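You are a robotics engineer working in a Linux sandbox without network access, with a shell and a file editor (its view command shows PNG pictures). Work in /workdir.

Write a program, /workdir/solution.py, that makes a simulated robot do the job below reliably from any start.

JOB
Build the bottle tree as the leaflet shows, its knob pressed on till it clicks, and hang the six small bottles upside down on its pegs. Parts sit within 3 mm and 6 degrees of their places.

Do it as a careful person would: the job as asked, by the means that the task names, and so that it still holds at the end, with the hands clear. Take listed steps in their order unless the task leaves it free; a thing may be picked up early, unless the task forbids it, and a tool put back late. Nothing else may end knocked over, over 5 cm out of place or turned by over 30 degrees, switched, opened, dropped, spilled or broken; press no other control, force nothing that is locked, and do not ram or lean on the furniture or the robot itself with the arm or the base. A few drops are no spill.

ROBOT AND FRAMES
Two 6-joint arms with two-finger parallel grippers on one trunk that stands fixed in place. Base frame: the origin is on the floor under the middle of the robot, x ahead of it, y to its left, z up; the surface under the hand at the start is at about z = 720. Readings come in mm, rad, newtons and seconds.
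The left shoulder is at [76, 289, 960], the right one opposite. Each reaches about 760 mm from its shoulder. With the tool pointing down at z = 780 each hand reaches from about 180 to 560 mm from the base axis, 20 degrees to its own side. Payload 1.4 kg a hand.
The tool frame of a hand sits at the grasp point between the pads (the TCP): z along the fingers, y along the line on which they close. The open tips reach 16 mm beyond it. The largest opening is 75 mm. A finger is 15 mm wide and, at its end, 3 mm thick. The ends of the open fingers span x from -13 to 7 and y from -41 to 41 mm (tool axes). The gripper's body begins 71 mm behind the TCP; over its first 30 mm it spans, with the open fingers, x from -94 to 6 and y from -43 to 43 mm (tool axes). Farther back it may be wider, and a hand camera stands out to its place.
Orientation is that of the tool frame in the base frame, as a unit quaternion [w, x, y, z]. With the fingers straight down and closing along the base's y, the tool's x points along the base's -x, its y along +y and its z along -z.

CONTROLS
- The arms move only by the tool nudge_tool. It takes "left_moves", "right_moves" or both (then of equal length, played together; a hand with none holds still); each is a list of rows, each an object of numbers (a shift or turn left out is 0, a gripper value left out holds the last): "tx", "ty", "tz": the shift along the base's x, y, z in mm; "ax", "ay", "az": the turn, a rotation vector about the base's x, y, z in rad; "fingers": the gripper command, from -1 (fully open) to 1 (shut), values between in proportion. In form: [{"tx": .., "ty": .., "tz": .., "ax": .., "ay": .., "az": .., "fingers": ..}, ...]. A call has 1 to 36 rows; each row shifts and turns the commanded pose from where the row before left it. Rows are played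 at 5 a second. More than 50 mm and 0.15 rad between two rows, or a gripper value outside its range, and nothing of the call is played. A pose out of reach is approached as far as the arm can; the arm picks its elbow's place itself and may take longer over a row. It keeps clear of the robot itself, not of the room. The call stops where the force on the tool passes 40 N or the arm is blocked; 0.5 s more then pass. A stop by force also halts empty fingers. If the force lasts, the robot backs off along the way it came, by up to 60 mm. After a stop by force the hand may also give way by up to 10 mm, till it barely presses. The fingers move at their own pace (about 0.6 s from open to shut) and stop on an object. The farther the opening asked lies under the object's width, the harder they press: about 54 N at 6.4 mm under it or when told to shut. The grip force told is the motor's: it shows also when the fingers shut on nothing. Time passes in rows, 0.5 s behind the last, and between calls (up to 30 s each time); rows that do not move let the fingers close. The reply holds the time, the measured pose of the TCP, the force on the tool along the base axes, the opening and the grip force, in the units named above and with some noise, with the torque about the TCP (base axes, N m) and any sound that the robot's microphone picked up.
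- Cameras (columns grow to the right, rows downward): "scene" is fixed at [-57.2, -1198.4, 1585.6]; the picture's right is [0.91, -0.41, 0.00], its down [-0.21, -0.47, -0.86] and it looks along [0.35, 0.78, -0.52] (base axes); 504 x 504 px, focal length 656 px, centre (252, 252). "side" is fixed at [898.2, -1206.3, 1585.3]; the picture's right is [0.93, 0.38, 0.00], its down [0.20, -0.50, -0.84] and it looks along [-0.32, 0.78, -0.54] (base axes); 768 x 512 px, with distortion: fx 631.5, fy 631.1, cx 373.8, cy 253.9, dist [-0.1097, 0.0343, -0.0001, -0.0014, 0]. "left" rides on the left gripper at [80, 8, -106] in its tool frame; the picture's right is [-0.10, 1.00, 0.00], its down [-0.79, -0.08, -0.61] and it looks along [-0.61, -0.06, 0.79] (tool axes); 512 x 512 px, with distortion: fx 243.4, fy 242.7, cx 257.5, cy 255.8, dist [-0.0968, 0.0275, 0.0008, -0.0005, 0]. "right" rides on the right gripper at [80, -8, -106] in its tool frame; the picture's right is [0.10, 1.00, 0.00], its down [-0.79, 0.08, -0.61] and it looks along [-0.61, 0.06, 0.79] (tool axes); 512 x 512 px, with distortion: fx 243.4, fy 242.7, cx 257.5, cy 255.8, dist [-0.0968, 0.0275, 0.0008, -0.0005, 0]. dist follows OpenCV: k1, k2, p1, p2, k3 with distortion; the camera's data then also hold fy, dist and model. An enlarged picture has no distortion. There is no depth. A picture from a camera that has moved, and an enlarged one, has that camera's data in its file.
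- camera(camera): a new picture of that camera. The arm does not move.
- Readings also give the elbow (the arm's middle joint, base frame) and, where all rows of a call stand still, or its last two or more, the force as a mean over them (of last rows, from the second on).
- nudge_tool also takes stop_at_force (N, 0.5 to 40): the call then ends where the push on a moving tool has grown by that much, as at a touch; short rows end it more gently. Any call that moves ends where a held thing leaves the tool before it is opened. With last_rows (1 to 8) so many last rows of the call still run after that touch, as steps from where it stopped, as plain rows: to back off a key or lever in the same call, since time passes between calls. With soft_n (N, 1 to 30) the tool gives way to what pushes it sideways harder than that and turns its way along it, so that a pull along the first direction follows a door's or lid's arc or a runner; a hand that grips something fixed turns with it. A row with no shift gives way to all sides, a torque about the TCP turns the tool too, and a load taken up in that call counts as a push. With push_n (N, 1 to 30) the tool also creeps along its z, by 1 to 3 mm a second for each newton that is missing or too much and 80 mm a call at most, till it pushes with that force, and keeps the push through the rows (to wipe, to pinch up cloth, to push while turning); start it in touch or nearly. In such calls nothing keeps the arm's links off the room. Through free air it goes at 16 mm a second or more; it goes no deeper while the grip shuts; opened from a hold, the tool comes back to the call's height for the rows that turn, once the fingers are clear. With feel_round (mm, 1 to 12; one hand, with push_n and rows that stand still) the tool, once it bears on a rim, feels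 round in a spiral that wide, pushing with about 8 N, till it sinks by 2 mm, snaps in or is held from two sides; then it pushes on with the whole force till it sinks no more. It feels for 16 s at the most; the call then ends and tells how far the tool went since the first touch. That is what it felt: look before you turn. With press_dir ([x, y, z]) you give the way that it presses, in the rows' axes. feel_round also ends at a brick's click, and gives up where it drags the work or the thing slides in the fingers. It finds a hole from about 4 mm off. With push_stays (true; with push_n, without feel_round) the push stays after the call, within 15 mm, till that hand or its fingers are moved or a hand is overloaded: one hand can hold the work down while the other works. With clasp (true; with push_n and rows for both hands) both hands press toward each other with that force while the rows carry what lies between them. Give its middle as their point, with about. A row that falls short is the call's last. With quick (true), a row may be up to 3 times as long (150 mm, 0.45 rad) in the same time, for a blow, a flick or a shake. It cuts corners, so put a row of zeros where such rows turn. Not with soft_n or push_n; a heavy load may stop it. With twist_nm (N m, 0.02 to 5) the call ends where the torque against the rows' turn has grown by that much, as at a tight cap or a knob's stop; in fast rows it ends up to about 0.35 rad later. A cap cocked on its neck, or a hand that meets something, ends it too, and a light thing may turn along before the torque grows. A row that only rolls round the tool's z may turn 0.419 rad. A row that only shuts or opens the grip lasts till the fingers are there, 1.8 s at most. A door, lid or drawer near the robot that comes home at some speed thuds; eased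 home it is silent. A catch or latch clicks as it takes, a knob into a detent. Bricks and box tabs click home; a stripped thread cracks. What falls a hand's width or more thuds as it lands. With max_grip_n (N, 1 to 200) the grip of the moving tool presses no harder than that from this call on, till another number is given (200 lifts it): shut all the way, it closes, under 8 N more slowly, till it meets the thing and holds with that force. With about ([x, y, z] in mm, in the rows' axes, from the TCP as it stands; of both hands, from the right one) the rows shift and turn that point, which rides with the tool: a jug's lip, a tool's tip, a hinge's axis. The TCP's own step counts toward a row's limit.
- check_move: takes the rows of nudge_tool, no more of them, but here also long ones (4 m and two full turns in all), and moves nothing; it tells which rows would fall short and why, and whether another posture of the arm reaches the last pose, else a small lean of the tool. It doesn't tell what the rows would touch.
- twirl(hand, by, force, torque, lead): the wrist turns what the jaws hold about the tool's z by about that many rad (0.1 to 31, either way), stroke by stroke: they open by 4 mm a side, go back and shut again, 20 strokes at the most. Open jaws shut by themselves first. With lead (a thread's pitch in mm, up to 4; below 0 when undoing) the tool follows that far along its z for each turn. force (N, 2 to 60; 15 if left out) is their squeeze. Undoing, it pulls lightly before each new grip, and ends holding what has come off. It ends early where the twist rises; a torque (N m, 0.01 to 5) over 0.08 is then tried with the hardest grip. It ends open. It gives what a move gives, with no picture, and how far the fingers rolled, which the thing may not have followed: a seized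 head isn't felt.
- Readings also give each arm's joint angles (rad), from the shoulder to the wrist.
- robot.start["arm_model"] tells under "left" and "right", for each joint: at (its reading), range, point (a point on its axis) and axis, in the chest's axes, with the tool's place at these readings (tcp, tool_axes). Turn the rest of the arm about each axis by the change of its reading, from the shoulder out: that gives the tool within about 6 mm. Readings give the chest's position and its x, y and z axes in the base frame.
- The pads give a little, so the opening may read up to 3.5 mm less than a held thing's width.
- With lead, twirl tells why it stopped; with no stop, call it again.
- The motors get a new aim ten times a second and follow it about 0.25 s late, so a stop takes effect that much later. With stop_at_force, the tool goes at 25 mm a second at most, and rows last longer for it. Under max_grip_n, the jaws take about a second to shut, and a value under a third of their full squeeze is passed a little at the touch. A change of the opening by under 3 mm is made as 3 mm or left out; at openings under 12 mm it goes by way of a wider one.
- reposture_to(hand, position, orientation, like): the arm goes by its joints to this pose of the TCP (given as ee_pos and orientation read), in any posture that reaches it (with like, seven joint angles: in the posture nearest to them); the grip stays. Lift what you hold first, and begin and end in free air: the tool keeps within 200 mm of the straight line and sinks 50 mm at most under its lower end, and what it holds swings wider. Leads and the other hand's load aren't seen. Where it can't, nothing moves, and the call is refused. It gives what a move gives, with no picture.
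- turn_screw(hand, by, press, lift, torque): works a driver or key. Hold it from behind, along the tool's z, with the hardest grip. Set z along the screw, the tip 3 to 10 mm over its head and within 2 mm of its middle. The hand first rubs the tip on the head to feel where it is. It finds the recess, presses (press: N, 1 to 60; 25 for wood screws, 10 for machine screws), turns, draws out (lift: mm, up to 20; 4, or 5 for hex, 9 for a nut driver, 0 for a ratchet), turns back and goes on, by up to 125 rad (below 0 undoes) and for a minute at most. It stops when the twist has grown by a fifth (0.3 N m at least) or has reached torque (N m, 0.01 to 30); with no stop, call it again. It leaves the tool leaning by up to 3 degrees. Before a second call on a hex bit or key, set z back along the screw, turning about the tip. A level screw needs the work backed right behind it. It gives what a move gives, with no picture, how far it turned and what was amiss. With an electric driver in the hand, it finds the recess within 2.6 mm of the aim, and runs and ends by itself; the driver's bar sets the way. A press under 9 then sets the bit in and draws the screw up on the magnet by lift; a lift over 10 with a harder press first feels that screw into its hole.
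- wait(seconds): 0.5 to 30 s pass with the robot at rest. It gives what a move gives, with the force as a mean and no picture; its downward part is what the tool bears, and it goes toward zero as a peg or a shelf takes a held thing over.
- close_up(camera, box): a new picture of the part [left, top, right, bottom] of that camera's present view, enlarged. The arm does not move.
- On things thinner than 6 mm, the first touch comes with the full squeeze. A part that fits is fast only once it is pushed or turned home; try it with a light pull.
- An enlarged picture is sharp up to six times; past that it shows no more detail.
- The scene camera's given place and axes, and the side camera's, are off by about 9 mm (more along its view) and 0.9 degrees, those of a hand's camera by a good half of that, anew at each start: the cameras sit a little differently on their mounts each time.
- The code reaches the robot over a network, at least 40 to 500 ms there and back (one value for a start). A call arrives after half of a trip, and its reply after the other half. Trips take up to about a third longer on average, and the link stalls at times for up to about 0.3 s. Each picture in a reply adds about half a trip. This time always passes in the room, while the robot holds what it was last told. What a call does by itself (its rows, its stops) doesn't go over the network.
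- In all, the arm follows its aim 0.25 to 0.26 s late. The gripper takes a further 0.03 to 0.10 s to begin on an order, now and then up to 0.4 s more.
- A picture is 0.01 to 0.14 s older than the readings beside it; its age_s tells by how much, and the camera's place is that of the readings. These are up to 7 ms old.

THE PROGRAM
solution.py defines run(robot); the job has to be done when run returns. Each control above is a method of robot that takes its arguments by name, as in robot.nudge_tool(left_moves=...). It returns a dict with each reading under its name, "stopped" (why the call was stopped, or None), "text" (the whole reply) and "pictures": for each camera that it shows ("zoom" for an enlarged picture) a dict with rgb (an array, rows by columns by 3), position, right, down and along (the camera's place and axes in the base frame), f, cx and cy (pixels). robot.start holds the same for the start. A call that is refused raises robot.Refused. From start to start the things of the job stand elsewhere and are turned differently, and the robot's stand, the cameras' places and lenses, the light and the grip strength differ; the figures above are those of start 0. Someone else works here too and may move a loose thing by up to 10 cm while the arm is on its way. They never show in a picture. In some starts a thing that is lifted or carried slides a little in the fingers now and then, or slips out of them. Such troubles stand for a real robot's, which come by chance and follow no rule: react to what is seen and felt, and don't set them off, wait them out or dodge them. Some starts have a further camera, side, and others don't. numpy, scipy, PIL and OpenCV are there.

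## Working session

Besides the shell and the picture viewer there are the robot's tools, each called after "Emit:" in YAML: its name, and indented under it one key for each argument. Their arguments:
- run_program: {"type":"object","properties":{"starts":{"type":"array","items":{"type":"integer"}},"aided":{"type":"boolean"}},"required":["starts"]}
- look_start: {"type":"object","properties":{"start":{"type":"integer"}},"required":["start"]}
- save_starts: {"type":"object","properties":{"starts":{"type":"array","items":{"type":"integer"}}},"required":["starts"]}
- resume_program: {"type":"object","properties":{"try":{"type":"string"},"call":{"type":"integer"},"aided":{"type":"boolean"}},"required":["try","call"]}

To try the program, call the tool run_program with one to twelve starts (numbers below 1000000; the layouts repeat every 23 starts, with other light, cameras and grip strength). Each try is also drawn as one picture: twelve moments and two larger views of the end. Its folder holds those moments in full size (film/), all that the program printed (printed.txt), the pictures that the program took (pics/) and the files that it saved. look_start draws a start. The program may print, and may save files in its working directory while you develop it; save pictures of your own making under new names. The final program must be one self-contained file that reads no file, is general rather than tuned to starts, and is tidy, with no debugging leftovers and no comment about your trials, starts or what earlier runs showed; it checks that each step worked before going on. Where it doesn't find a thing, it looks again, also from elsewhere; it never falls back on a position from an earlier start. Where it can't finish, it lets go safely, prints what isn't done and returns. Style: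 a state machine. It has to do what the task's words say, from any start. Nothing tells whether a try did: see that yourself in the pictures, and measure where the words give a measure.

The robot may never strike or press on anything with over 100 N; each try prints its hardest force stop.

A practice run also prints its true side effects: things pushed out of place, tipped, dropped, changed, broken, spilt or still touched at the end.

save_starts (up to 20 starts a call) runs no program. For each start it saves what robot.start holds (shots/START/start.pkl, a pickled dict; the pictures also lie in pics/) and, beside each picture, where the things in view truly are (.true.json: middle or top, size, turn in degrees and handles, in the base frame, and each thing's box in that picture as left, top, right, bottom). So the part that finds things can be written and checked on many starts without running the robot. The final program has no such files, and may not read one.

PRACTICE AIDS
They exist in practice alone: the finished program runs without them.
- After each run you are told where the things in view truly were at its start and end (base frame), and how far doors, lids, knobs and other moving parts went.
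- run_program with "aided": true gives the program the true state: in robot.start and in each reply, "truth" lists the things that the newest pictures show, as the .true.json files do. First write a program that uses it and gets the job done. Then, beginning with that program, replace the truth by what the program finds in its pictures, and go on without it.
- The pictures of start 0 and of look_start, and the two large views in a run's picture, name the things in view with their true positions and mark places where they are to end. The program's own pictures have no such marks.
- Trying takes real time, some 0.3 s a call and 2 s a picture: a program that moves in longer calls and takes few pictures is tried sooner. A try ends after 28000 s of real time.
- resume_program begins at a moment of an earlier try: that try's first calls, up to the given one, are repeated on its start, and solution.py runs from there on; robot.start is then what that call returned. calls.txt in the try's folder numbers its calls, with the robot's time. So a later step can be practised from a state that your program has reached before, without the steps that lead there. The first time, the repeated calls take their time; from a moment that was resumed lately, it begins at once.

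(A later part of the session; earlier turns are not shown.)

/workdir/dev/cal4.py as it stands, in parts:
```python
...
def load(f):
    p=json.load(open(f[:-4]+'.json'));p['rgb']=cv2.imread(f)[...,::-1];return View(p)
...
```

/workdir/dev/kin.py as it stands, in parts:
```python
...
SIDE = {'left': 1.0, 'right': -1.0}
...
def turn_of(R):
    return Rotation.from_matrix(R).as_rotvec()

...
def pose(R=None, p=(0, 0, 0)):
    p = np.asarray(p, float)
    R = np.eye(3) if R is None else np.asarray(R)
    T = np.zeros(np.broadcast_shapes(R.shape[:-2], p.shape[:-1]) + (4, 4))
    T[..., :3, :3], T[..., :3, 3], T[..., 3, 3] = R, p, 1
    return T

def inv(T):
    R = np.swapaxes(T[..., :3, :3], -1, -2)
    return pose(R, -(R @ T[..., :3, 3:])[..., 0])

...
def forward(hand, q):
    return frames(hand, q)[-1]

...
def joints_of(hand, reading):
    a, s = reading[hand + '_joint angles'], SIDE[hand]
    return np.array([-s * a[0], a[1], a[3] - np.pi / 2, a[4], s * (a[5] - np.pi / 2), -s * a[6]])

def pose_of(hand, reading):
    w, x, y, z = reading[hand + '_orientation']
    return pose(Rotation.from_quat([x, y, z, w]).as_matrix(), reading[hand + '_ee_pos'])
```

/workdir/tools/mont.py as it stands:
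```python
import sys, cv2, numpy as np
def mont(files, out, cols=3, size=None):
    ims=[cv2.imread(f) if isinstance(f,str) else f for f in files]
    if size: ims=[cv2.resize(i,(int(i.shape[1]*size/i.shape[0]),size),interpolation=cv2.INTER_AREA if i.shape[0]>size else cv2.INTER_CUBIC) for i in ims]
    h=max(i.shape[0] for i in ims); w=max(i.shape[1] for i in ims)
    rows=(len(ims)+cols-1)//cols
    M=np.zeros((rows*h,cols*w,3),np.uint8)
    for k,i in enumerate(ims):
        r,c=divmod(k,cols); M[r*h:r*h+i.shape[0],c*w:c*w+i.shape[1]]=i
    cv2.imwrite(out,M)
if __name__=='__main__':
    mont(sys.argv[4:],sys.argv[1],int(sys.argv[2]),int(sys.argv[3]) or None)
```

Emit:
run_program:
  starts: [47,54]
  aided: true

```text
start 47: the program ran to its end; ended at 188 s after 122 calls; force stops 0; side effects: none; picture: runs/011_start47/film.png
truly, at the start (base frame, mm): bottle tree foot middle [547.0, -56.0, 785.0], turned 90.0 degrees; upper tier middle [639.0, 173.0, 768.0], turned 108.0 degrees; draining peg middle [465.0, 271.0, 785.0], turned -102.0 degrees; small sauce bottle middle [345.0, -59.0, 800.0], turned -162.0 degrees; draining peg middle [514.0, 261.0, 785.0], turned -102.0 degrees; small sauce bottle middle [399.0, -533.0, 800.0], turned 71.0 degrees; draining peg middle [455.0, 222.0, 785.0], turned -102.0 degrees; small sauce bottle middle [452.0, -385.0, 800.0], turned 167.0 degrees; draining peg middle [504.0, 212.0, 785.0], turned -102.0 degrees; small sauce bottle middle [430.0, -263.0, 800.0], turned 73.0 degrees; draining peg middle [445.0, 173.0, 785.0], turned -102.0 degrees; small sauce bottle middle [542.0, -286.0, 800.0], turned 50.0 degrees; draining peg middle [494.0, 163.0, 785.0], turned -102.0 degrees; small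 sauce bottle middle [599.0, -397.0, 800.0], turned 123.0 degrees; top knob middle [674.0, 311.0, 738.0], turned 89.0 degrees; peg holder middle [480.0, 217.0, 740.0], turned -102.0 degrees
truly, at the end (base frame, mm): bottle tree foot middle [547.0, -56.0, 785.0], turned 90.0 degrees; upper tier middle [639.0, 173.0, 768.0], turned 108.0 degrees; draining peg middle [465.0, 271.0, 785.0], turned -102.0 degrees; small sauce bottle middle [345.0, -59.0, 800.0], turned -162.0 degrees; draining peg middle [514.0, 261.0, 785.0], turned -102.0 degrees; small sauce bottle middle [399.0, -533.0, 800.0], turned 71.0 degrees; draining peg middle [455.0, 222.0, 785.0], turned -102.0 degrees; small sauce bottle middle [452.0, -385.0, 800.0], turned 167.0 degrees; draining peg middle [504.0, 212.0, 785.0], turned -102.0 degrees; small sauce bottle middle [430.0, -263.0, 800.0], turned 73.0 degrees; draining peg middle [445.0, 173.0, 785.0], turned -102.0 degrees; small sauce bottle middle [542.0, -286.0, 800.0], turned 50.0 degrees; draining peg middle [494.0, 163.0, 785.0], turned -102.0 degrees; small sauce bottle middle [599.0, -397.0, 800.0], turned 123.0 degrees; top knob middle [674.0, 311.0, 738.0], turned 89.0 degrees; peg holder middle [480.0, 217.0, 740.0], turned -102.0 degrees
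pulse j 1 + [1. 0. 0. 2. 0. 0. 2.] - [ 0.  0.  0. -2.  2.  0.  0.]
pulse j 4 + [ 4.  1.  4.  5.  4. 12. 14.] - [ 0.  0.  0.  0.  0.  0. -6.]
   others [0.5 2.1 0.8 0.3]
pulse j 2 + [ 0.  0.  1.  4.  9. 15. 26.] - [  0.   0.   0.  -2.   0.  -3. -19.]
pulse j 5 + [0. 0. 2. 1. 3. 7. 5.] - [ 0.  0.  0. -3.  0. -3. -7.]
   others [1.2 1.2 0.3 0. ]
pulse j 3 + [-2.  0. -2.  1.  0.  7.  5.] - [ -3.  -2. -10. -22. -16.  -9. -24.]
pulse j 6 + [0. 0. 0. 2. 4. 2. 7.] - [ 0.  0.  0.  0. -4. -7. -7.]
   others [1.5 0.5 0.5 0. ]
step j 1 + [4. 5. 5. 5. 7. 7.] - [-4. -5. -5. -7. -7. -7.]
step j 4 + [ 2.  2.  9.  8. 14. 14.] - [-2. -2.  0. -1. -9. -7.]
   others [0.  1.3 1.7 1.4]
step j 2 + [ 2.  2.  9.  2. 21. 30.] - [ -2.  -2.  -2.  -2. -12. -21.]
step j 5 + [ 2.  2.  4.  9.  9. 14.] - [ -2.  -4.  -2.  -4.  -7. -12.]
   others [1.3 3.5 2.  0.6]
step j 3 + [ 2.  7. -1. -3.  0. 19.] - [ -7.  -6. -13. -28. -24. -23.]
step j 6 + [0. 2. 2. 5. 9. 9.] - [ -2.  -2.  -2.  -7. -11. -10.]
   others [0.8 0.6 1.  1.6]
pulse2 j 1 + [ 2. -2.  0. -1. -2.  0.  2.] - [ 0.  0. -2.  0. -4. -3. -7.]
pulse2 j 4 + [ 0.  7.  9. 11. 19. 21. 23.] - [  0.   0.  -2.  -7.  -4.  -5. -30.]
   others [0.  1.3 0.5 1.6]
pulse2 j 2 + [ 0.  3.  6. 21. 35. 37. 34.] - [  0.  -2.  -9. -12. -20. -24. -34.]
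pulse2 j 5 + [ 2.  2.  5.  7. 11. 14. 16.] - [ -2.   0.  -5.  -4.  -6. -14. -14.]
   others [1.2 3.3 1.4 0.6]
pulse2 j 3 + [-2.  5.  0. -2. 13. 19. -9.] - [-19. -14. -26. -13. -26. -24. -29.]
pulse2 j 6 + [ 1.  1.  5.  5.  7.  8. 14.] - [ -1.  -1.  -7.  -7.  -8. -14. -14.]
   others [1.1 1.2 1.1 1.1]

start 54: the program ran to its end; ended at 175 s after 122 calls; force stops 0; side effects: none; picture: runs/011_start54/film.png
truly, at the start (base frame, mm): bottle tree foot middle [537.0, -128.0, 785.0], turned -93.0 degrees; upper tier middle [613.0, 333.0, 768.0], turned 11.0 degrees; draining peg middle [448.0, 193.0, 785.0], turned -121.0 degrees; small sauce bottle middle [498.0, -357.0, 800.0], turned 171.0 degrees; draining peg middle [491.0, 167.0, 785.0], turned -121.0 degrees; small sauce bottle middle [488.0, -513.0, 800.0], turned 96.0 degrees; draining peg middle [423.0, 150.0, 785.0], turned -121.0 degrees; small sauce bottle middle [412.0, -607.0, 800.0], turned -74.0 degrees; draining peg middle [466.0, 124.0, 785.0], turned -121.0 degrees; small sauce bottle middle [650.0, -345.0, 800.0], turned 139.0 degrees; draining peg middle [397.0, 107.0, 785.0], turned -121.0 degrees; small sauce bottle middle [592.0, -573.0, 800.0], turned 115.0 degrees; draining peg middle [440.0, 81.0, 785.0], turned -121.0 degrees; small sauce bottle middle [398.0, -507.0, 800.0], turned 71.0 degrees; top knob middle [601.0, 116.0, 738.0], turned -1.0 degrees; peg holder middle [444.0, 137.0, 740.0], turned -121.0 degrees
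truly, at the end (base frame, mm): bottle tree foot middle [537.0, -128.0, 785.0], turned -93.0 degrees; upper tier middle [613.0, 333.0, 768.0], turned 11.0 degrees; draining peg middle [448.0, 193.0, 785.0], turned -121.0 degrees; small sauce bottle middle [498.0, -357.0, 800.0], turned 171.0 degrees; draining peg middle [491.0, 167.0, 785.0], turned -121.0 degrees; small sauce bottle middle [488.0, -513.0, 800.0], turned 96.0 degrees; draining peg middle [423.0, 150.0, 785.0], turned -121.0 degrees; small sauce bottle middle [412.0, -607.0, 800.0], turned -74.0 degrees; draining peg middle [466.0, 124.0, 785.0], turned -121.0 degrees; small sauce bottle middle [650.0, -345.0, 800.0], turned 139.0 degrees; draining peg middle [397.0, 107.0, 785.0], turned -121.0 degrees; small sauce bottle middle [592.0, -573.0, 800.0], turned 115.0 degrees; draining peg middle [440.0, 81.0, 785.0], turned -121.0 degrees; small sauce bottle middle [398.0, -507.0, 800.0], turned 71.0 degrees; top knob middle [601.0, 116.0, 738.0], turned -1.0 degrees; peg holder middle [444.0, 137.0, 740.0], turned -121.0 degrees
pulse j 1 + [ 2.  0.  0.  0. -2.  0.  1.] - [ 0.  0.  2.  0. -2. -1.  0.]
pulse j 4 + [ 2.  4.  7.  7. 10. 11. 20.] - [  0.   0.   0.   0.   0.   0. -10.]
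   others [0.  2.1 0.6 0.5]
pulse j 2 + [ 0.  1.  0.  1. 13. 14. 20.] - [  0.   0.  -1.   0.   0.  -7. -13.]
pulse j 5 + [1. 1. 1. 3. 4. 7. 9.] - [-1. -1. -1.  0. -4. -7. -7.]
   others [1.3 1.7 1.3 0. ]
pulse j 3 + [-2.  2.  0.  2.  0.  2.  6.] - [ -5. -12. -18. -25. -19. -23. -23.]
pulse j 6 + [0. 2. 0. 2. 4. 4. 7.] - [ 0.  0.  0. -2. -4. -4. -5.]
   others [1.1 0.7 1.6 0. ]
step j 1 + [4. 4. 7. 6. 7. 7.] - [-4. -5. -6. -7. -7. -7.]
step j 4 + [ 4. 14.  7. 19. 10. 25.] - [ 1. -1. -2.  4. -7. -7.]
   others [0.  2.5 0.  0.8]
step j 2 + [ 0.  2.  9. 16. 15. 30.] - [ -2.   0.  -2.   0. -12. -14.]
step j 5 + [ 0.  7.  3.  4.  7. 11.] - [ -2.  -3.  -2.  -4.  -5. -13.]
   others [1.7 6.9 4.5 0. ]
step j 3 + [ 5. -2. -1.  1.  4.  2.] - [-12. -23. -28. -19. -23. -51.]
step j 6 + [2. 4. 4. 7. 9. 9.] - [-4. -4. -4. -9. -9. -9.]
   others [1.4 1.8 1.4 0.7]
pulse2 j 1 + [ 2. -2. -2.  0. -1.  2.  5.] - [ 0.  0.  2. -2.  1. -3. -4.]
pulse2 j 4 + [ 7. 13. 22. 12. 28. 18. 30.] - [  0.   0.   2.  -7.  -2. -11.  -9.]
   others [0.8 3.5 0.8 1.2]
pulse2 j 2 + [ 9. 12. 21. 26. 35. 35. 49.] - [ -2.   0.  -2.  -5.  -3. -25. -21.]
pulse2 j 5 + [ 0.  5.  4.  5.  7. 11. 12.] - [  0.  -2.  -2.  -3. -13. -14. -19.]
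   others [1.  5.2 2.4 0.8]
pulse2 j 3 + [-21.  -2. -23.   2.   2. -14. -21.] - [-26. -24. -33. -23. -14. -37. -35.]
pulse2 j 6 + [ 0.  5.  7.  9. 10. 14. 14.] - [  0.  -1.  -2.  -7.  -9. -10. -11.]
   others [1.  0.8 2.8 1.3]
```

```bash
cd /workdir; cat runs/011_start*/printed.txt | cut -c1-200
```

```text
pulse j 1 + [1. 0. 0. 2. 0. 0. 2.] - [ 0.  0.  0. -2.  2.  0.  0.]
pulse j 4 + [ 4.  1.  4.  5.  4. 12. 14.] - [ 0.  0.  0.  0.  0.  0. -6.]
   others [0.5 2.1 0.8 0.3]
pulse j 2 + [ 0.  0.  1.  4.  9. 15. 26.] - [  0.   0.   0.  -2.   0.  -3. -19.]
pulse j 5 + [0. 0. 2. 1. 3. 7. 5.] - [ 0.  0.  0. -3.  0. -3. -7.]
   others [1.2 1.2 0.3 0. ]
pulse j 3 + [-2.  0. -2.  1.  0.  7.  5.] - [ -3.  -2. -10. -22. -16.  -9. -24.]
pulse j 6 + [0. 0. 0. 2. 4. 2. 7.] - [ 0.  0.  0.  0. -4. -7. -7.]
   others [1.5 0.5 0.5 0. ]
step j 1 + [4. 5. 5. 5. 7. 7.] - [-4. -5. -5. -7. -7. -7.]
step j 4 + [ 2.  2.  9.  8. 14. 14.] - [-2. -2.  0. -1. -9. -7.]
   others [0.  1.3 1.7 1.4]
step j 2 + [ 2.  2.  9.  2. 21. 30.] - [ -2.  -2.  -2.  -2. -12. -21.]
step j 5 + [ 2.  2.  4.  9.  9. 14.] - [ -2.  -4.  -2.  -4.  -7. -12.]
   others [1.3 3.5 2.  0.6]
step j 3 + [ 2.  7. -1. -3.  0. 19.] - [ -7.  -6. -13. -28. -24. -23.]
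step j 6 + [0. 2. 2. 5. 9. 9.] - [ -2.  -2.  -2.  -7. -11. -10.]
   others [0.8 0.6 1.  1.6]
pulse2 j 1 + [ 2. -2.  0. -1. -2.  0.  2.] - [ 0.  0. -2.  0. -4. -3. -7.]
pulse2 j 4 + [ 0.  7.  9. 11. 19. 21. 23.] - [  0.   0.  -2.  -7.  -4.  -5. -30.]
   others [0.  1.3 0.5 1.6]
pulse2 j 2 + [ 0.  3.  6. 21. 35. 37. 34.] - [  0.  -2.  -9. -12. -20. -24. -34.]
pulse2 j 5 + [ 2.  2.  5.  7. 11. 14. 16.] - [ -2.   0.  -5.  -4.  -6. -14. -14.]
   others [1.2 3.3 1.4 0.6]
pulse2 j 3 + [-2.  5.  0. -2. 13. 19. -9.] - [-19. -14. -26. -13. -26. -24. -29.]
pulse2 j 6 + [ 1.  1.  5.  5.  7.  8. 14.] - [ -1.  -1.  -7.  -7.  -8. -14. -14.]
   others [1.1 1.2 1.1 1.1]
pulse j 1 + [ 2.  0.  0.  0. -2.  0.  1.] - [ 0.  0.  2.  0. -2. -1.  0.]
pulse j 4 + [ 2.  4.  7.  7. 10. 11. 20.] - [  0.   0.   0.   0.   0.   0. -10.]
   others [0.  2.1 0.6 0.5]
pulse j 2 + [ 0.  1.  0.  1. 13. 14. 20.] - [  0.   0.  -1.   0.   0.  -7. -13.]
pulse j 5 + [1. 1. 1. 3. 4. 7. 9.] - [-1. -1. -1.  0. -4. -7. -7.]
   others [1.3 1.7 1.3 0. ]
pulse j 3 + [-2.  2.  0.  2.  0.  2.  6.] - [ -5. -12. -18. -25. -19. -23. -23.]
pulse j 6 + [0. 2. 0. 2. 4. 4. 7.] - [ 0.  0.  0. -2. -4. -4. -5.]
   others [1.1 0.7 1.6 0. ]
step j 1 + [4. 4. 7. 6. 7. 7.] - [-4. -5. -6. -7. -7. -7.]
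step j 4 + [ 4. 14.  7. 19. 10. 25.] - [ 1. -1. -2.  4. -7. -7.]
   others [0.  2.5 0.  0.8]
step j 2 + [ 0.  2.  9. 16. 15. 30.] - [ -2.   0.  -2.   0. -12. -14.]
step j 5 + [ 0.  7.  3.  4.  7. 11.] - [ -2.  -3.  -2.  -4.  -5. -13.]
   others [1.7 6.9 4.5 0. ]
step j 3 + [ 5. -2. -1.  1.  4.  2.] - [-12. -23. -28. -19. -23. -51.]
step j 6 + [2. 4. 4. 7. 9. 9.] - [-4. -4. -4. -9. -9. -9.]
   others [1.4 1.8 1.4 0.7]
pulse2 j 1 + [ 2. -2. -2.  0. -1.  2.  5.] - [ 0.  0.  2. -2.  1. -3. -4.]
pulse2 j 4 + [ 7. 13. 22. 12. 28. 18. 30.] - [  0.   0.   2.  -7.  -2. -11.  -9.]
   others [0.8 3.5 0.8 1.2]
pulse2 j 2 + [ 9. 12. 21. 26. 35. 35. 49.] - [ -2.   0.  -2.  -5.  -3. -25. -21.]
pulse2 j 5 + [ 0.  5.  4.  5.  7. 11. 12.] - [  0.  -2.  -2.  -3. -13. -14. -19.]
   others [1.  5.2 2.4 0.8]
pulse2 j 3 + [-21.  -2. -23.   2.   2. -14. -21.] - [-26. -24. -33. -23. -14. -37. -35.]
pulse2 j 6 + [ 0.  5.  7.  9. 10. 14. 14.] - [  0.  -1.  -2.  -7.  -9. -10. -11.]
   others [1.  0.8 2.8 1.3]
```

```bash
cd /workdir; ls -la --time-style=full-iso solution.py runs/011_start47 runs/011_start47/pics runs/010_start47 runs/010_start47/pics | grep -v json | cut -c30-; head -5 runs/011_start47/calls.txt | cut -c1-200; tail -3 runs/011_start47/calls.txt | cut -c1-200; nproc; uptime
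```

```text
 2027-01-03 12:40:54.037440818 +0000 solution.py



4096 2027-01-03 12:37:50.615593222 +0000 .
4096 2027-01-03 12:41:22.015602139 +0000 ..
2035 1970-01-01 00:00:00.000000000 +0000 calls.txt
4096 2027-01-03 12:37:50.575593220 +0000 film
3356 1970-01-01 00:00:00.000000000 +0000 film.png
5657 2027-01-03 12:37:39.971592773 +0000 log.pkl
4096 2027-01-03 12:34:40.238592907 +0000 pics
8543 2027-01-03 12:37:39.968144119 +0000 printed.txt
7741 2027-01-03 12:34:39.920360449 +0000 solution.py



96 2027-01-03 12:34:40.238592907 +0000 .
96 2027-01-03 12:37:50.615593222 +0000 ..
54 1970-01-01 00:00:00.000000000 +0000 000_left.png
49 1970-01-01 00:00:00.000000000 +0000 000_right.png
84 1970-01-01 00:00:00.000000000 +0000 000_scene.png
92 1970-01-01 00:00:00.000000000 +0000 000_side.png



4096 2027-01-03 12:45:08.923611709 +0000 .
4096 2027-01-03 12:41:22.015602139 +0000 ..
2629 1970-01-01 00:00:00.000000000 +0000 calls.txt
4096 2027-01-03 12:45:08.875611707 +0000 film
5731 1970-01-01 00:00:00.000000000 +0000 film.png
4096 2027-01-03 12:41:22.359602153 +0000 pics
1576 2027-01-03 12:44:58.867611285 +0000 printed.txt
5874 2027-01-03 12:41:22.021485954 +0000 solution.py



96 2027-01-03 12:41:22.359602153 +0000 .
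96 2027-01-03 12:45:08.923611709 +0000 ..
54 1970-01-01 00:00:00.000000000 +0000 000_left.png
49 1970-01-01 00:00:00.000000000 +0000 000_right.png
84 1970-01-01 00:00:00.000000000 +0000 000_scene.png
92 1970-01-01 00:00:00.000000000 +0000 000_side.png
1 3.3 s nudge_tool
2 8.0 s nudge_tool
3 9.6 s nudge_tool
4 11.1 s nudge_tool
5 12.6 s nudge_tool
120 184.6 s nudge_tool
121 186.4 s nudge_tool
122 188.1 s nudge_tool
2
 12:45:25 up  1:18,  0 users,  load average: 0.01, 0.03, 0.06
```

```bash
cd /workdir/dev
python - <<'EOF'
from kin import *
import pickle
np.set_printoptions(precision=2,suppress=True,linewidth=170)
for s in (46,47,50,53):
    L=pickle.load(open(f'/workdir/runs/009_start{s}/log.pkl','rb'))
    for h in SIDE:
        P=[(L[0][1]['pictures'][h],L[0][1])]+[(l[1],l[2]) for l in L[1:] if l[0]==h]
        for p,r in P:
            M=inv(forward(h,joints_of(h,r)))@pose(np.stack([p['right'],p['down'],p['along']],1),p['position'])
            M2=inv(pose_of(h,r))@pose(np.stack([p['right'],p['down'],p['along']],1),p['position'])
            print(s,h,M[:3,3],turn_of(M[:3,:3])*1000,'|',M2[:3,3],turn_of(M2[:3,:3])*1000,p['f'])
print({k:v for k,v in p.items() if k!='rgb'})
EOF
```

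```text
46 left [  79.07    8.77 -105.88] [-496.36 -548.06 1602.41] | [  79.16    8.52 -106.06] [-495.47 -544.42 1603.52] 243.4
46 left [  79.01    8.72 -106.09] [-495.01 -546.82 1601.71] | [  79.24    8.46 -105.93] [-497.03 -545.95 1601.65] 243.4
46 left [  79.03    8.5  -105.99] [-495.46 -548.05 1600.92] | [  79.34    8.64 -106.31] [-497.05 -547.39 1602.25] 243.4
46 right [  79.12   -8.6  -105.41] [-533.33 -483.98 1415.39] | [  79.04   -8.99 -105.51] [-532.86 -481.45 1416.14] 243.4
46 right [  79.09   -8.59 -105.44] [-531.88 -484.24 1417.89] | [  79.02   -8.88 -105.43] [-532.8  -482.62 1416.89] 243.4
46 right [  79.17   -8.58 -105.26] [-533.46 -483.4  1416.79] | [  79.21   -8.78 -105.35] [-533.13 -482.98 1416.  ] 243.4
47 left [  79.38    8.66 -106.06] [-493.7  -546.44 1602.24] | [  79.35    8.82 -106.18] [-494.18 -546.74 1602.45] 243.4
47 left [  79.75    8.56 -106.45] [-494.79 -548.38 1601.25] | [  79.51    8.59 -106.36] [-495.03 -546.72 1602.35] 243.4
47 left [  79.38    8.8  -106.  ] [-495.5  -547.02 1602.04] | [  79.47    8.6  -106.04] [-496.29 -548.4  1601.67] 243.4
47 right [  79.23   -8.48 -104.9 ] [-532.4  -482.27 1418.47] | [  79.12   -8.49 -105.27] [-530.83 -483.37 1415.78] 243.4
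47 right [  79.19   -8.57 -105.67] [-531.97 -482.37 1416.43] | [  79.2    -8.73 -105.26] [-532.16 -482.98 1416.9 ] 243.4
47 right [  79.27   -8.77 -105.21] [-530.64 -483.89 1416.84] | [  79.29   -8.94 -105.35] [-531.39 -484.87 1416.74] 243.4
50 left [  79.09    8.53 -105.97] [-495.79 -548.4  1601.33] | [  79.41    8.69 -105.89] [-498.48 -547.73 1601.92] 243.4
50 left [  79.26    8.39 -105.86] [-496.16 -545.95 1601.48] | [  79.2     8.68 -106.46] [-495.09 -546.03 1601.41] 243.4
50 left [  79.33    8.91 -106.37] [-498.54 -548.24 1602.02] | [  79.27    9.03 -106.15] [-497.59 -546.95 1601.75] 243.4
50 right [  79.25   -8.69 -104.89] [-534.5  -481.71 1417.28] | [  78.93   -8.73 -105.3 ] [-535.26 -481.93 1415.23] 243.4
50 right [  79.17   -8.92 -105.28] [-534.42 -483.81 1415.76] | [  79.04   -9.   -105.19] [-534.52 -483.83 1414.57] 243.4
50 right [  79.1    -8.73 -105.17] [-535.54 -484.24 1414.41] | [  79.19   -8.84 -105.26] [-534.88 -483.54 1416.44] 243.4
53 left [  79.02    8.83 -105.81] [-496.23 -548.71 1600.91] | [  79.36    8.62 -106.  ] [-497.07 -548.99 1600.99] 243.4
53 left [  78.98    8.87 -105.83] [-497.95 -549.84 1601.06] | [  79.32    8.96 -106.27] [-497.52 -549.73 1602.3 ] 243.4
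53 left [  79.44    8.77 -106.07] [-494.5  -547.88 1601.15] | [  79.33    9.2  -106.04] [-496.61 -550.73 1601.58] 243.4
53 right [  79.16   -9.03 -105.39] [-532.8  -486.79 1414.36] | [  79.05   -8.91 -105.25] [-534.69 -485.31 1414.83] 243.4
53 right [  78.88   -8.83 -105.49] [-533.55 -485.84 1414.9 ] | [  78.96   -8.72 -105.35] [-532.6  -483.83 1416.26] 243.4
53 right [  78.97   -8.83 -105.46] [-534.09 -487.4  1414.11] | [  78.99   -8.73 -105.35] [-533.39 -485.85 1414.15] 243.4
{'position': array([ 240.7, -336.5, 1139.3]), 'right': array([ 0.04,  1.  , -0.04]), 'down': array([0.54, 0.02, 0.84]), 'along': array([ 0.84, -0.05, -0.54]), 'f': 243.4, 'cx': 257.5, 'cy': 255.8, 'fy': 242.7, 'dist': array([-0.1 ,  0.03,  0.  , -0.  ,  0.  ]), 'model': 'radial', 'age_s': 0.042}
```

```bash
cd /workdir && mkdir -p src
python - <<'EOF'
import pickle,numpy as np
L=pickle.load(open('/workdir/runs/009_start46/log.pkl','rb'))
p=L[1][1];print(p['right'].tolist(),p['position'].tolist(),p['dist'].tolist(),p['rgb'].dtype,p['rgb'].shape)
print(L[1][2]['left_joint angles'])
import sys;sys.path.insert(0,'/workdir/dev')
D=pickle.load(open('/workdir/tmp/cal3.pkl','rb'))[0];print({k:round(float(v),2) for k,v in D.items()})
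EOF
python tools/mont.py tmp/m1.png 3 600 runs/003_start0/pics/008_zoom.png $(ls runs/006_start4/pics/*zoom.png | tail -3 | head -2)
```

```text
[0.5659, 0.8244, 0.0104] [175.7, 246.4, 1153.0] [-0.0968, 0.0275, 0.0008, -0.0005, 0.0] uint8 (512, 512, 3)
[0.501, -0.133, 0.0, 1.592, 1.487, 1.562, -0.003]
{'rb': 119.57, 'rt': 130.0, 'ht': 22.24, 'wall': 3.0, 'fl': 4.95, 'sk': 40.38, 'skh': 16.0, 'rc': 24.17, 'hc': 110.62, 'tilt': 37.64, 'mr': 48.84, 'mz': 73.84, 'ro': 13.44, 'ri': 7.54, 'trc': 24.13, 'thc': 84.96, 'tmr': 48.66, 'tmz': 66.17, 'sr': 8.97, 'sh': 97.16, 'rr': 9.95, 'tl': 31.9, 'ch': 0.8, 'ci': 1.0, 'dep': 28.15, 'cc': 1.2, 'sc': 1.5}
```

View /workdir/tmp/m1.png

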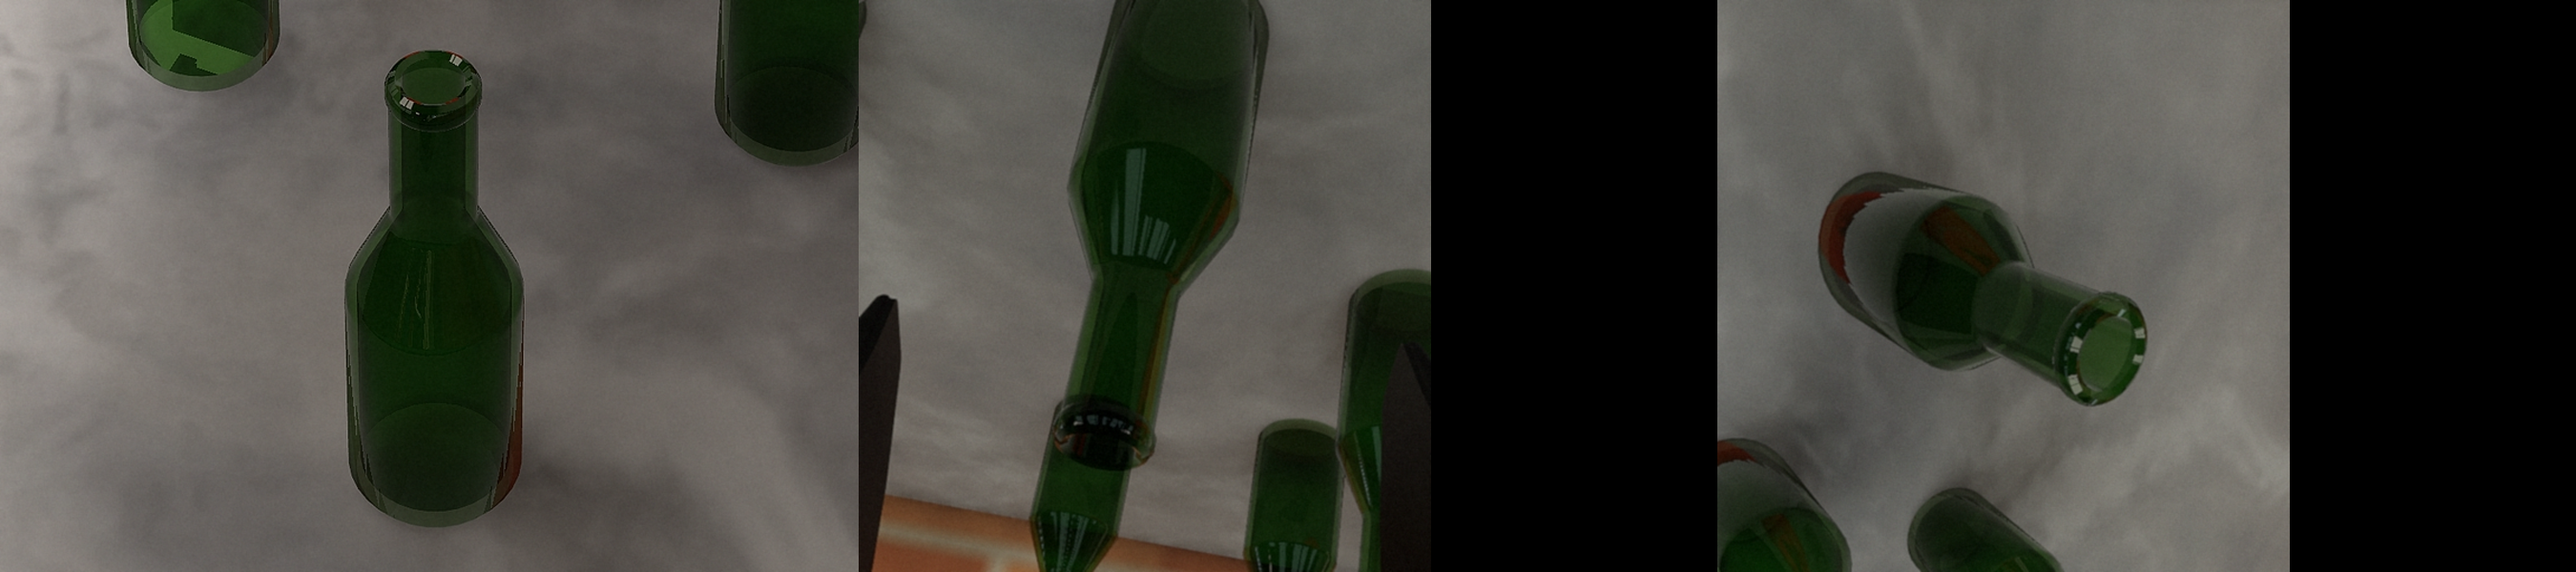

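```bash
cd /workdir && ls -la . src dev tools && cat solution.py
```

```text
.:
total 52
drwxr-xr-x 10 agent agent 4096 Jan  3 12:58 .
drwxr-xr-x 22 root  root  4096 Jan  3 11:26 ..
drwxr-xr-x  2 agent agent 4096 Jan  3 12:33 dev
drwxr-xr-x  2 agent agent 4096 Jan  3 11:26 pics
drwxr-xr-x 25 agent agent 4096 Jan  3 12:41 runs
drwxr-xr-x 42 agent agent 4096 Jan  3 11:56 shots
-rw-r--r--  1 agent agent 5874 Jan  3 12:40 solution.py
drwxr-xr-x  2 agent agent 4096 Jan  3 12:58 src
drwxr-xr-x  3 agent agent 4096 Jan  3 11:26 start0
drwxr-xr-x  2 agent agent 4096 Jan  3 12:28 tmp
drwxr-xr-x  2 agent agent 4096 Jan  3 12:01 tools

dev:
total 76
drwxr-xr-x  2 agent agent 4096 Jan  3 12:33 .
drwxr-xr-x 10 agent agent 4096 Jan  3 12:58 ..
-rw-r--r--  1 agent agent 1491 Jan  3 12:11 cal1.py
-rw-r--r--  1 agent agent 2983 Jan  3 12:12 cal2.py
-rw-r--r--  1 agent agent 2036 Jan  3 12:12 cal3.py
-rw-r--r--  1 agent agent 2286 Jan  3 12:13 cal4.py
-rw-r--r--  1 agent agent  666 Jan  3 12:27 cal5.py
-rw-r--r--  1 agent agent 2350 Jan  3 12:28 cal6.py
-rw-r--r--  1 agent agent 2712 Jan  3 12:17 col.py
-rw-r--r--  1 agent agent 3905 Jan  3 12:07 exp1.py
-rw-r--r--  1 agent agent  832 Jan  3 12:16 grip.py
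-rw-r--r--  1 agent agent 3428 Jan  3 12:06 kin.py
-rw-r--r--  1 agent agent 1411 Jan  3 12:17 reach1.py
-rw-r--r--  1 agent agent  915 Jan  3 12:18 reach2.py
-rw-r--r--  1 agent agent 1280 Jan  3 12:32 stiff.py
-rw-r--r--  1 agent agent 1655 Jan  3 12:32 stiff2.py
-rw-r--r--  1 agent agent  578 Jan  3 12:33 stiff3.py
-rw-r--r--  1 agent agent 5074 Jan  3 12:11 vis0.py

src:
total 8
drwxr-xr-x  2 agent agent 4096 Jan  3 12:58 .
drwxr-xr-x 10 agent agent 4096 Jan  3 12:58 ..

tools:
total 16
drwxr-xr-x  2 agent agent 4096 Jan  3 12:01 .
drwxr-xr-x 10 agent agent 4096 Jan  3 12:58 ..
-rw-r--r--  1 agent agent  661 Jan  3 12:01 mont.py
-rw-r--r--  1 agent agent  870 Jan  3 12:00 summ.py
import numpy as np
from scipy.spatial.transform import Rotation

SIDE = {'left': 1.0, 'right': -1.0}
HOME_AXES = np.array([[0., 0, 1], [0, 1, 0], [-1, 0, 0]])
UPPER, FORE, FORE_BEND, WRIST_LINK = 264.0, np.hypot(245, 60), np.arctan2(60, 245), 74.0
WRIST_TO_TCP = np.array([44.0, 0, 166.3])
LOW = np.array([-2.58, -1.535, -1.535, -1.535, -1.535, -2.059])
HIGH = np.array([2.58, 2.059, 1.483, 1.535, 1.535, 2.059])
UP = np.array([0., 0, 1])

def unit(v):
    v = np.asarray(v, float)
    return v / np.maximum(np.linalg.norm(v, axis=-1, keepdims=True), 1e-12)

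def turn(v):
    return Rotation.from_rotvec(v).as_matrix()

def turn_of(R):
    return Rotation.from_matrix(R).as_rotvec()

def about(k, a):
    a = np.asarray(a, float)
    R = np.zeros(a.shape + (3, 3))
    i, j = (k + 1) % 3, (k + 2) % 3
    R[..., k, k] = 1
    R[..., i, i] = R[..., j, j] = np.cos(a)
    R[..., j, i] = np.sin(a)
    R[..., i, j] = -np.sin(a)
    return R

def pose(R=None, p=(0, 0, 0)):
    p = np.asarray(p, float)
    R = np.eye(3) if R is None else np.asarray(R)
    T = np.zeros(np.broadcast_shapes(R.shape[:-2], p.shape[:-1]) + (4, 4))
    T[..., :3, :3], T[..., :3, 3], T[..., 3, 3] = R, p, 1
    return T

def inv(T):
    R = np.swapaxes(T[..., :3, :3], -1, -2)
    return pose(R, -(R @ T[..., :3, 3:])[..., 0])

def carry(T, X):
    return np.asarray(X) @ np.swapaxes(T[..., :3, :3], -1, -2) + (T[..., None, :3, 3] if T.ndim > 2 else T[:3, 3])

def frames(hand, q):
    """Frames of upper arm, forearm, wrist link, yaw link and tool for joint angles q."""
    q = np.asarray(q, float)
    def step(T, p, k, a):
        return T @ pose(about(k, a), p)
    base = pose(about(2, q[..., 0]), [60, 300 * SIDE[hand], 960])
    upper = step(base, [20, 0, 0], 1, q[..., 1])
    fore = step(upper, [0, 0, UPPER], 1, q[..., 2])
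    wrist = step(fore, [245, 0, 60], 1, q[..., 3])
    yaw = step(wrist, [WRIST_LINK, 0, 0], 2, q[..., 4])
    tool = step(yaw, [0, 0, 0], 0, q[..., 5]) @ pose(HOME_AXES, HOME_AXES @ WRIST_TO_TCP)
    return upper, fore, wrist, yaw, tool

def forward(hand, q):
    return frames(hand, q)[-1]

def inverse(hand, T):
    """Joint angles for tool poses T, and how far (rad) each is inside the limits."""
    R = T[..., :3, :3]
    w = T[..., :3, 3] - R @ WRIST_TO_TCP - [60, 300 * SIDE[hand], 960]
    q0 = np.arctan2(w[..., 1], w[..., 0])
    M = about(2, -q0) @ R @ HOME_AXES.T
    q4 = np.arcsin(np.clip(M[..., 1, 0], -1, 1))
    pitch = np.arctan2(-M[..., 2, 0], M[..., 0, 0])
    q5 = np.arctan2(-M[..., 1, 2], M[..., 1, 1])
    r = np.hypot(w[..., 0], w[..., 1]) - 20 - WRIST_LINK * np.cos(pitch)
    z = w[..., 2] + WRIST_LINK * np.sin(pitch)
    c = (r * r + z * z - UPPER ** 2 - FORE ** 2) / (2 * UPPER * FORE)
    bend = np.arccos(np.clip(c, -1, 1))
    q1 = np.arctan2(r, z) - np.arctan2(FORE * np.sin(bend), UPPER + FORE * np.cos(bend))
    q2 = bend - np.pi / 2 + FORE_BEND
    q = np.stack([q0, q1, q2, pitch - q1 - q2, q4, q5], -1)
    room = np.minimum(np.minimum(q - LOW, HIGH - q).min(-1), np.where(c < 1, bend - 0.25, -0.25 - c + 1))
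    return q, room

def joints_of(hand, reading):
    a, s = reading[hand + '_joint angles'], SIDE[hand]
    return np.array([-s * a[0], a[1], a[3] - np.pi / 2, a[4], s * (a[5] - np.pi / 2), -s * a[6]])

def pose_of(hand, reading):
    w, x, y, z = reading[hand + '_orientation']
    return pose(Rotation.from_quat([x, y, z, w]).as_matrix(), reading[hand + '_ee_pos'])
import pickle
np.set_printoptions(precision=1,suppress=True,linewidth=170)
KEYS=['tx','ty','tz','ax','ay','az']
class Arm:
    def __init__(s,robot,hand):
        s.robot,s.hand=robot,hand;s.r=robot.start;s.q=joints_of(hand,s.r);s.aim=inverse(hand,pose_of(hand,s.r))[0]
        b=np.array([8,24,20,19,19,17.])/1000;s.lag=np.array([-b,b]);s.log=[]
    def play(s,Q,**kw):
        Q=[s.aim]+list(Q);rows=[]
        for a,b in zip(Q[:-1],Q[1:]):
            n=1
            while True:
                T=forward(s.hand,np.linspace(a,b,n+1));d=np.diff(T[:,:3,3],axis=0);w=turn_of(T[1:,:3,:3]@np.swapaxes(T[:-1,:3,:3],1,2))
                if np.linalg.norm(d,axis=1).max()<49 and np.linalg.norm(w,axis=1).max()<.148: break
                n+=1
            rows+=[dict(zip(KEYS,map(float,r))) for r in np.c_[d,w]]
        q0=s.q
        for i in range(0,len(rows),36): s.r=s.robot.nudge_tool(**{s.hand+'_moves':rows[i:i+36]},**kw)
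        s.aim=Q[-1];s.q=joints_of(s.hand,s.r);s.log.append((q0,s.q,s.aim,s.r['t']))
    def glide(s,goal,n,dead=.0015,**kw):
        q0=s.q;d=goal-q0;way=(d>0).astype(int);J=np.arange(6);lag=np.where(abs(d)>dead,s.lag[way,J],s.aim-q0-d)
        u=np.linspace(0,1,n+1)[1:,None];u=u*u*(3-2*u) if n>3 else u
        pre=np.where(abs(d)>dead,q0+.85*lag,s.aim)
        s.play([pre]+list(np.where(abs(d)>dead,q0+u*d+lag,s.aim)),**kw)
        if not s.r['stopped']:
            e=s.aim-s.q;moved=(s.q-q0)*np.sign(d)>.0015;stuck=(abs(d)>dead)&~moved
            old=s.lag[way,J];new=np.where(moved,old+.6*(e-old),np.where(stuck,e,old));s.lag[way,J]=new
    def err(s,goal): return forward(s.hand,s.q)[:3,3]-forward(s.hand,goal)[:3,3]
def run(robot):
    A=Arm(robot,'left');B=Arm(robot,'right')
    B.glide(np.array([-.2,0,-.1,1.3,0,0]),12)
    A.glide(np.array([-.5,.35,-.3,.8,-.3,.4]),12)
    band=np.array([8,30,20,24,17,15.])/1000;mid=np.array([0,-2,-10,4,0,0])/1000
    for mode in('pulse','step','pulse2'):
      for js in([0,3],[1,4],[2,5]):
        out=[]
        for k in([1.0,1.2,1.4,1.6,1.8,2.1,2.5] if mode!='step' else [.8,1.0,1.15,1.3,1.5,1.8]):
            for sg in(1,-1):
                q0=A.q;c=q0+mid;a=c.copy();a[js]+=sg*k*band[js]
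                A.play({'pulse':[c,a,c],'step':[c,a],'pulse2':[c,a,a,c]}[mode]);out.append((A.q-q0)*1000)
        out=np.array(out)
        for j in js: print(mode,'j',j+1,'+',out[0::2,j].round(),'-',out[1::2,j].round())
        print('   others',np.delete(out,js,1).std(0))
```

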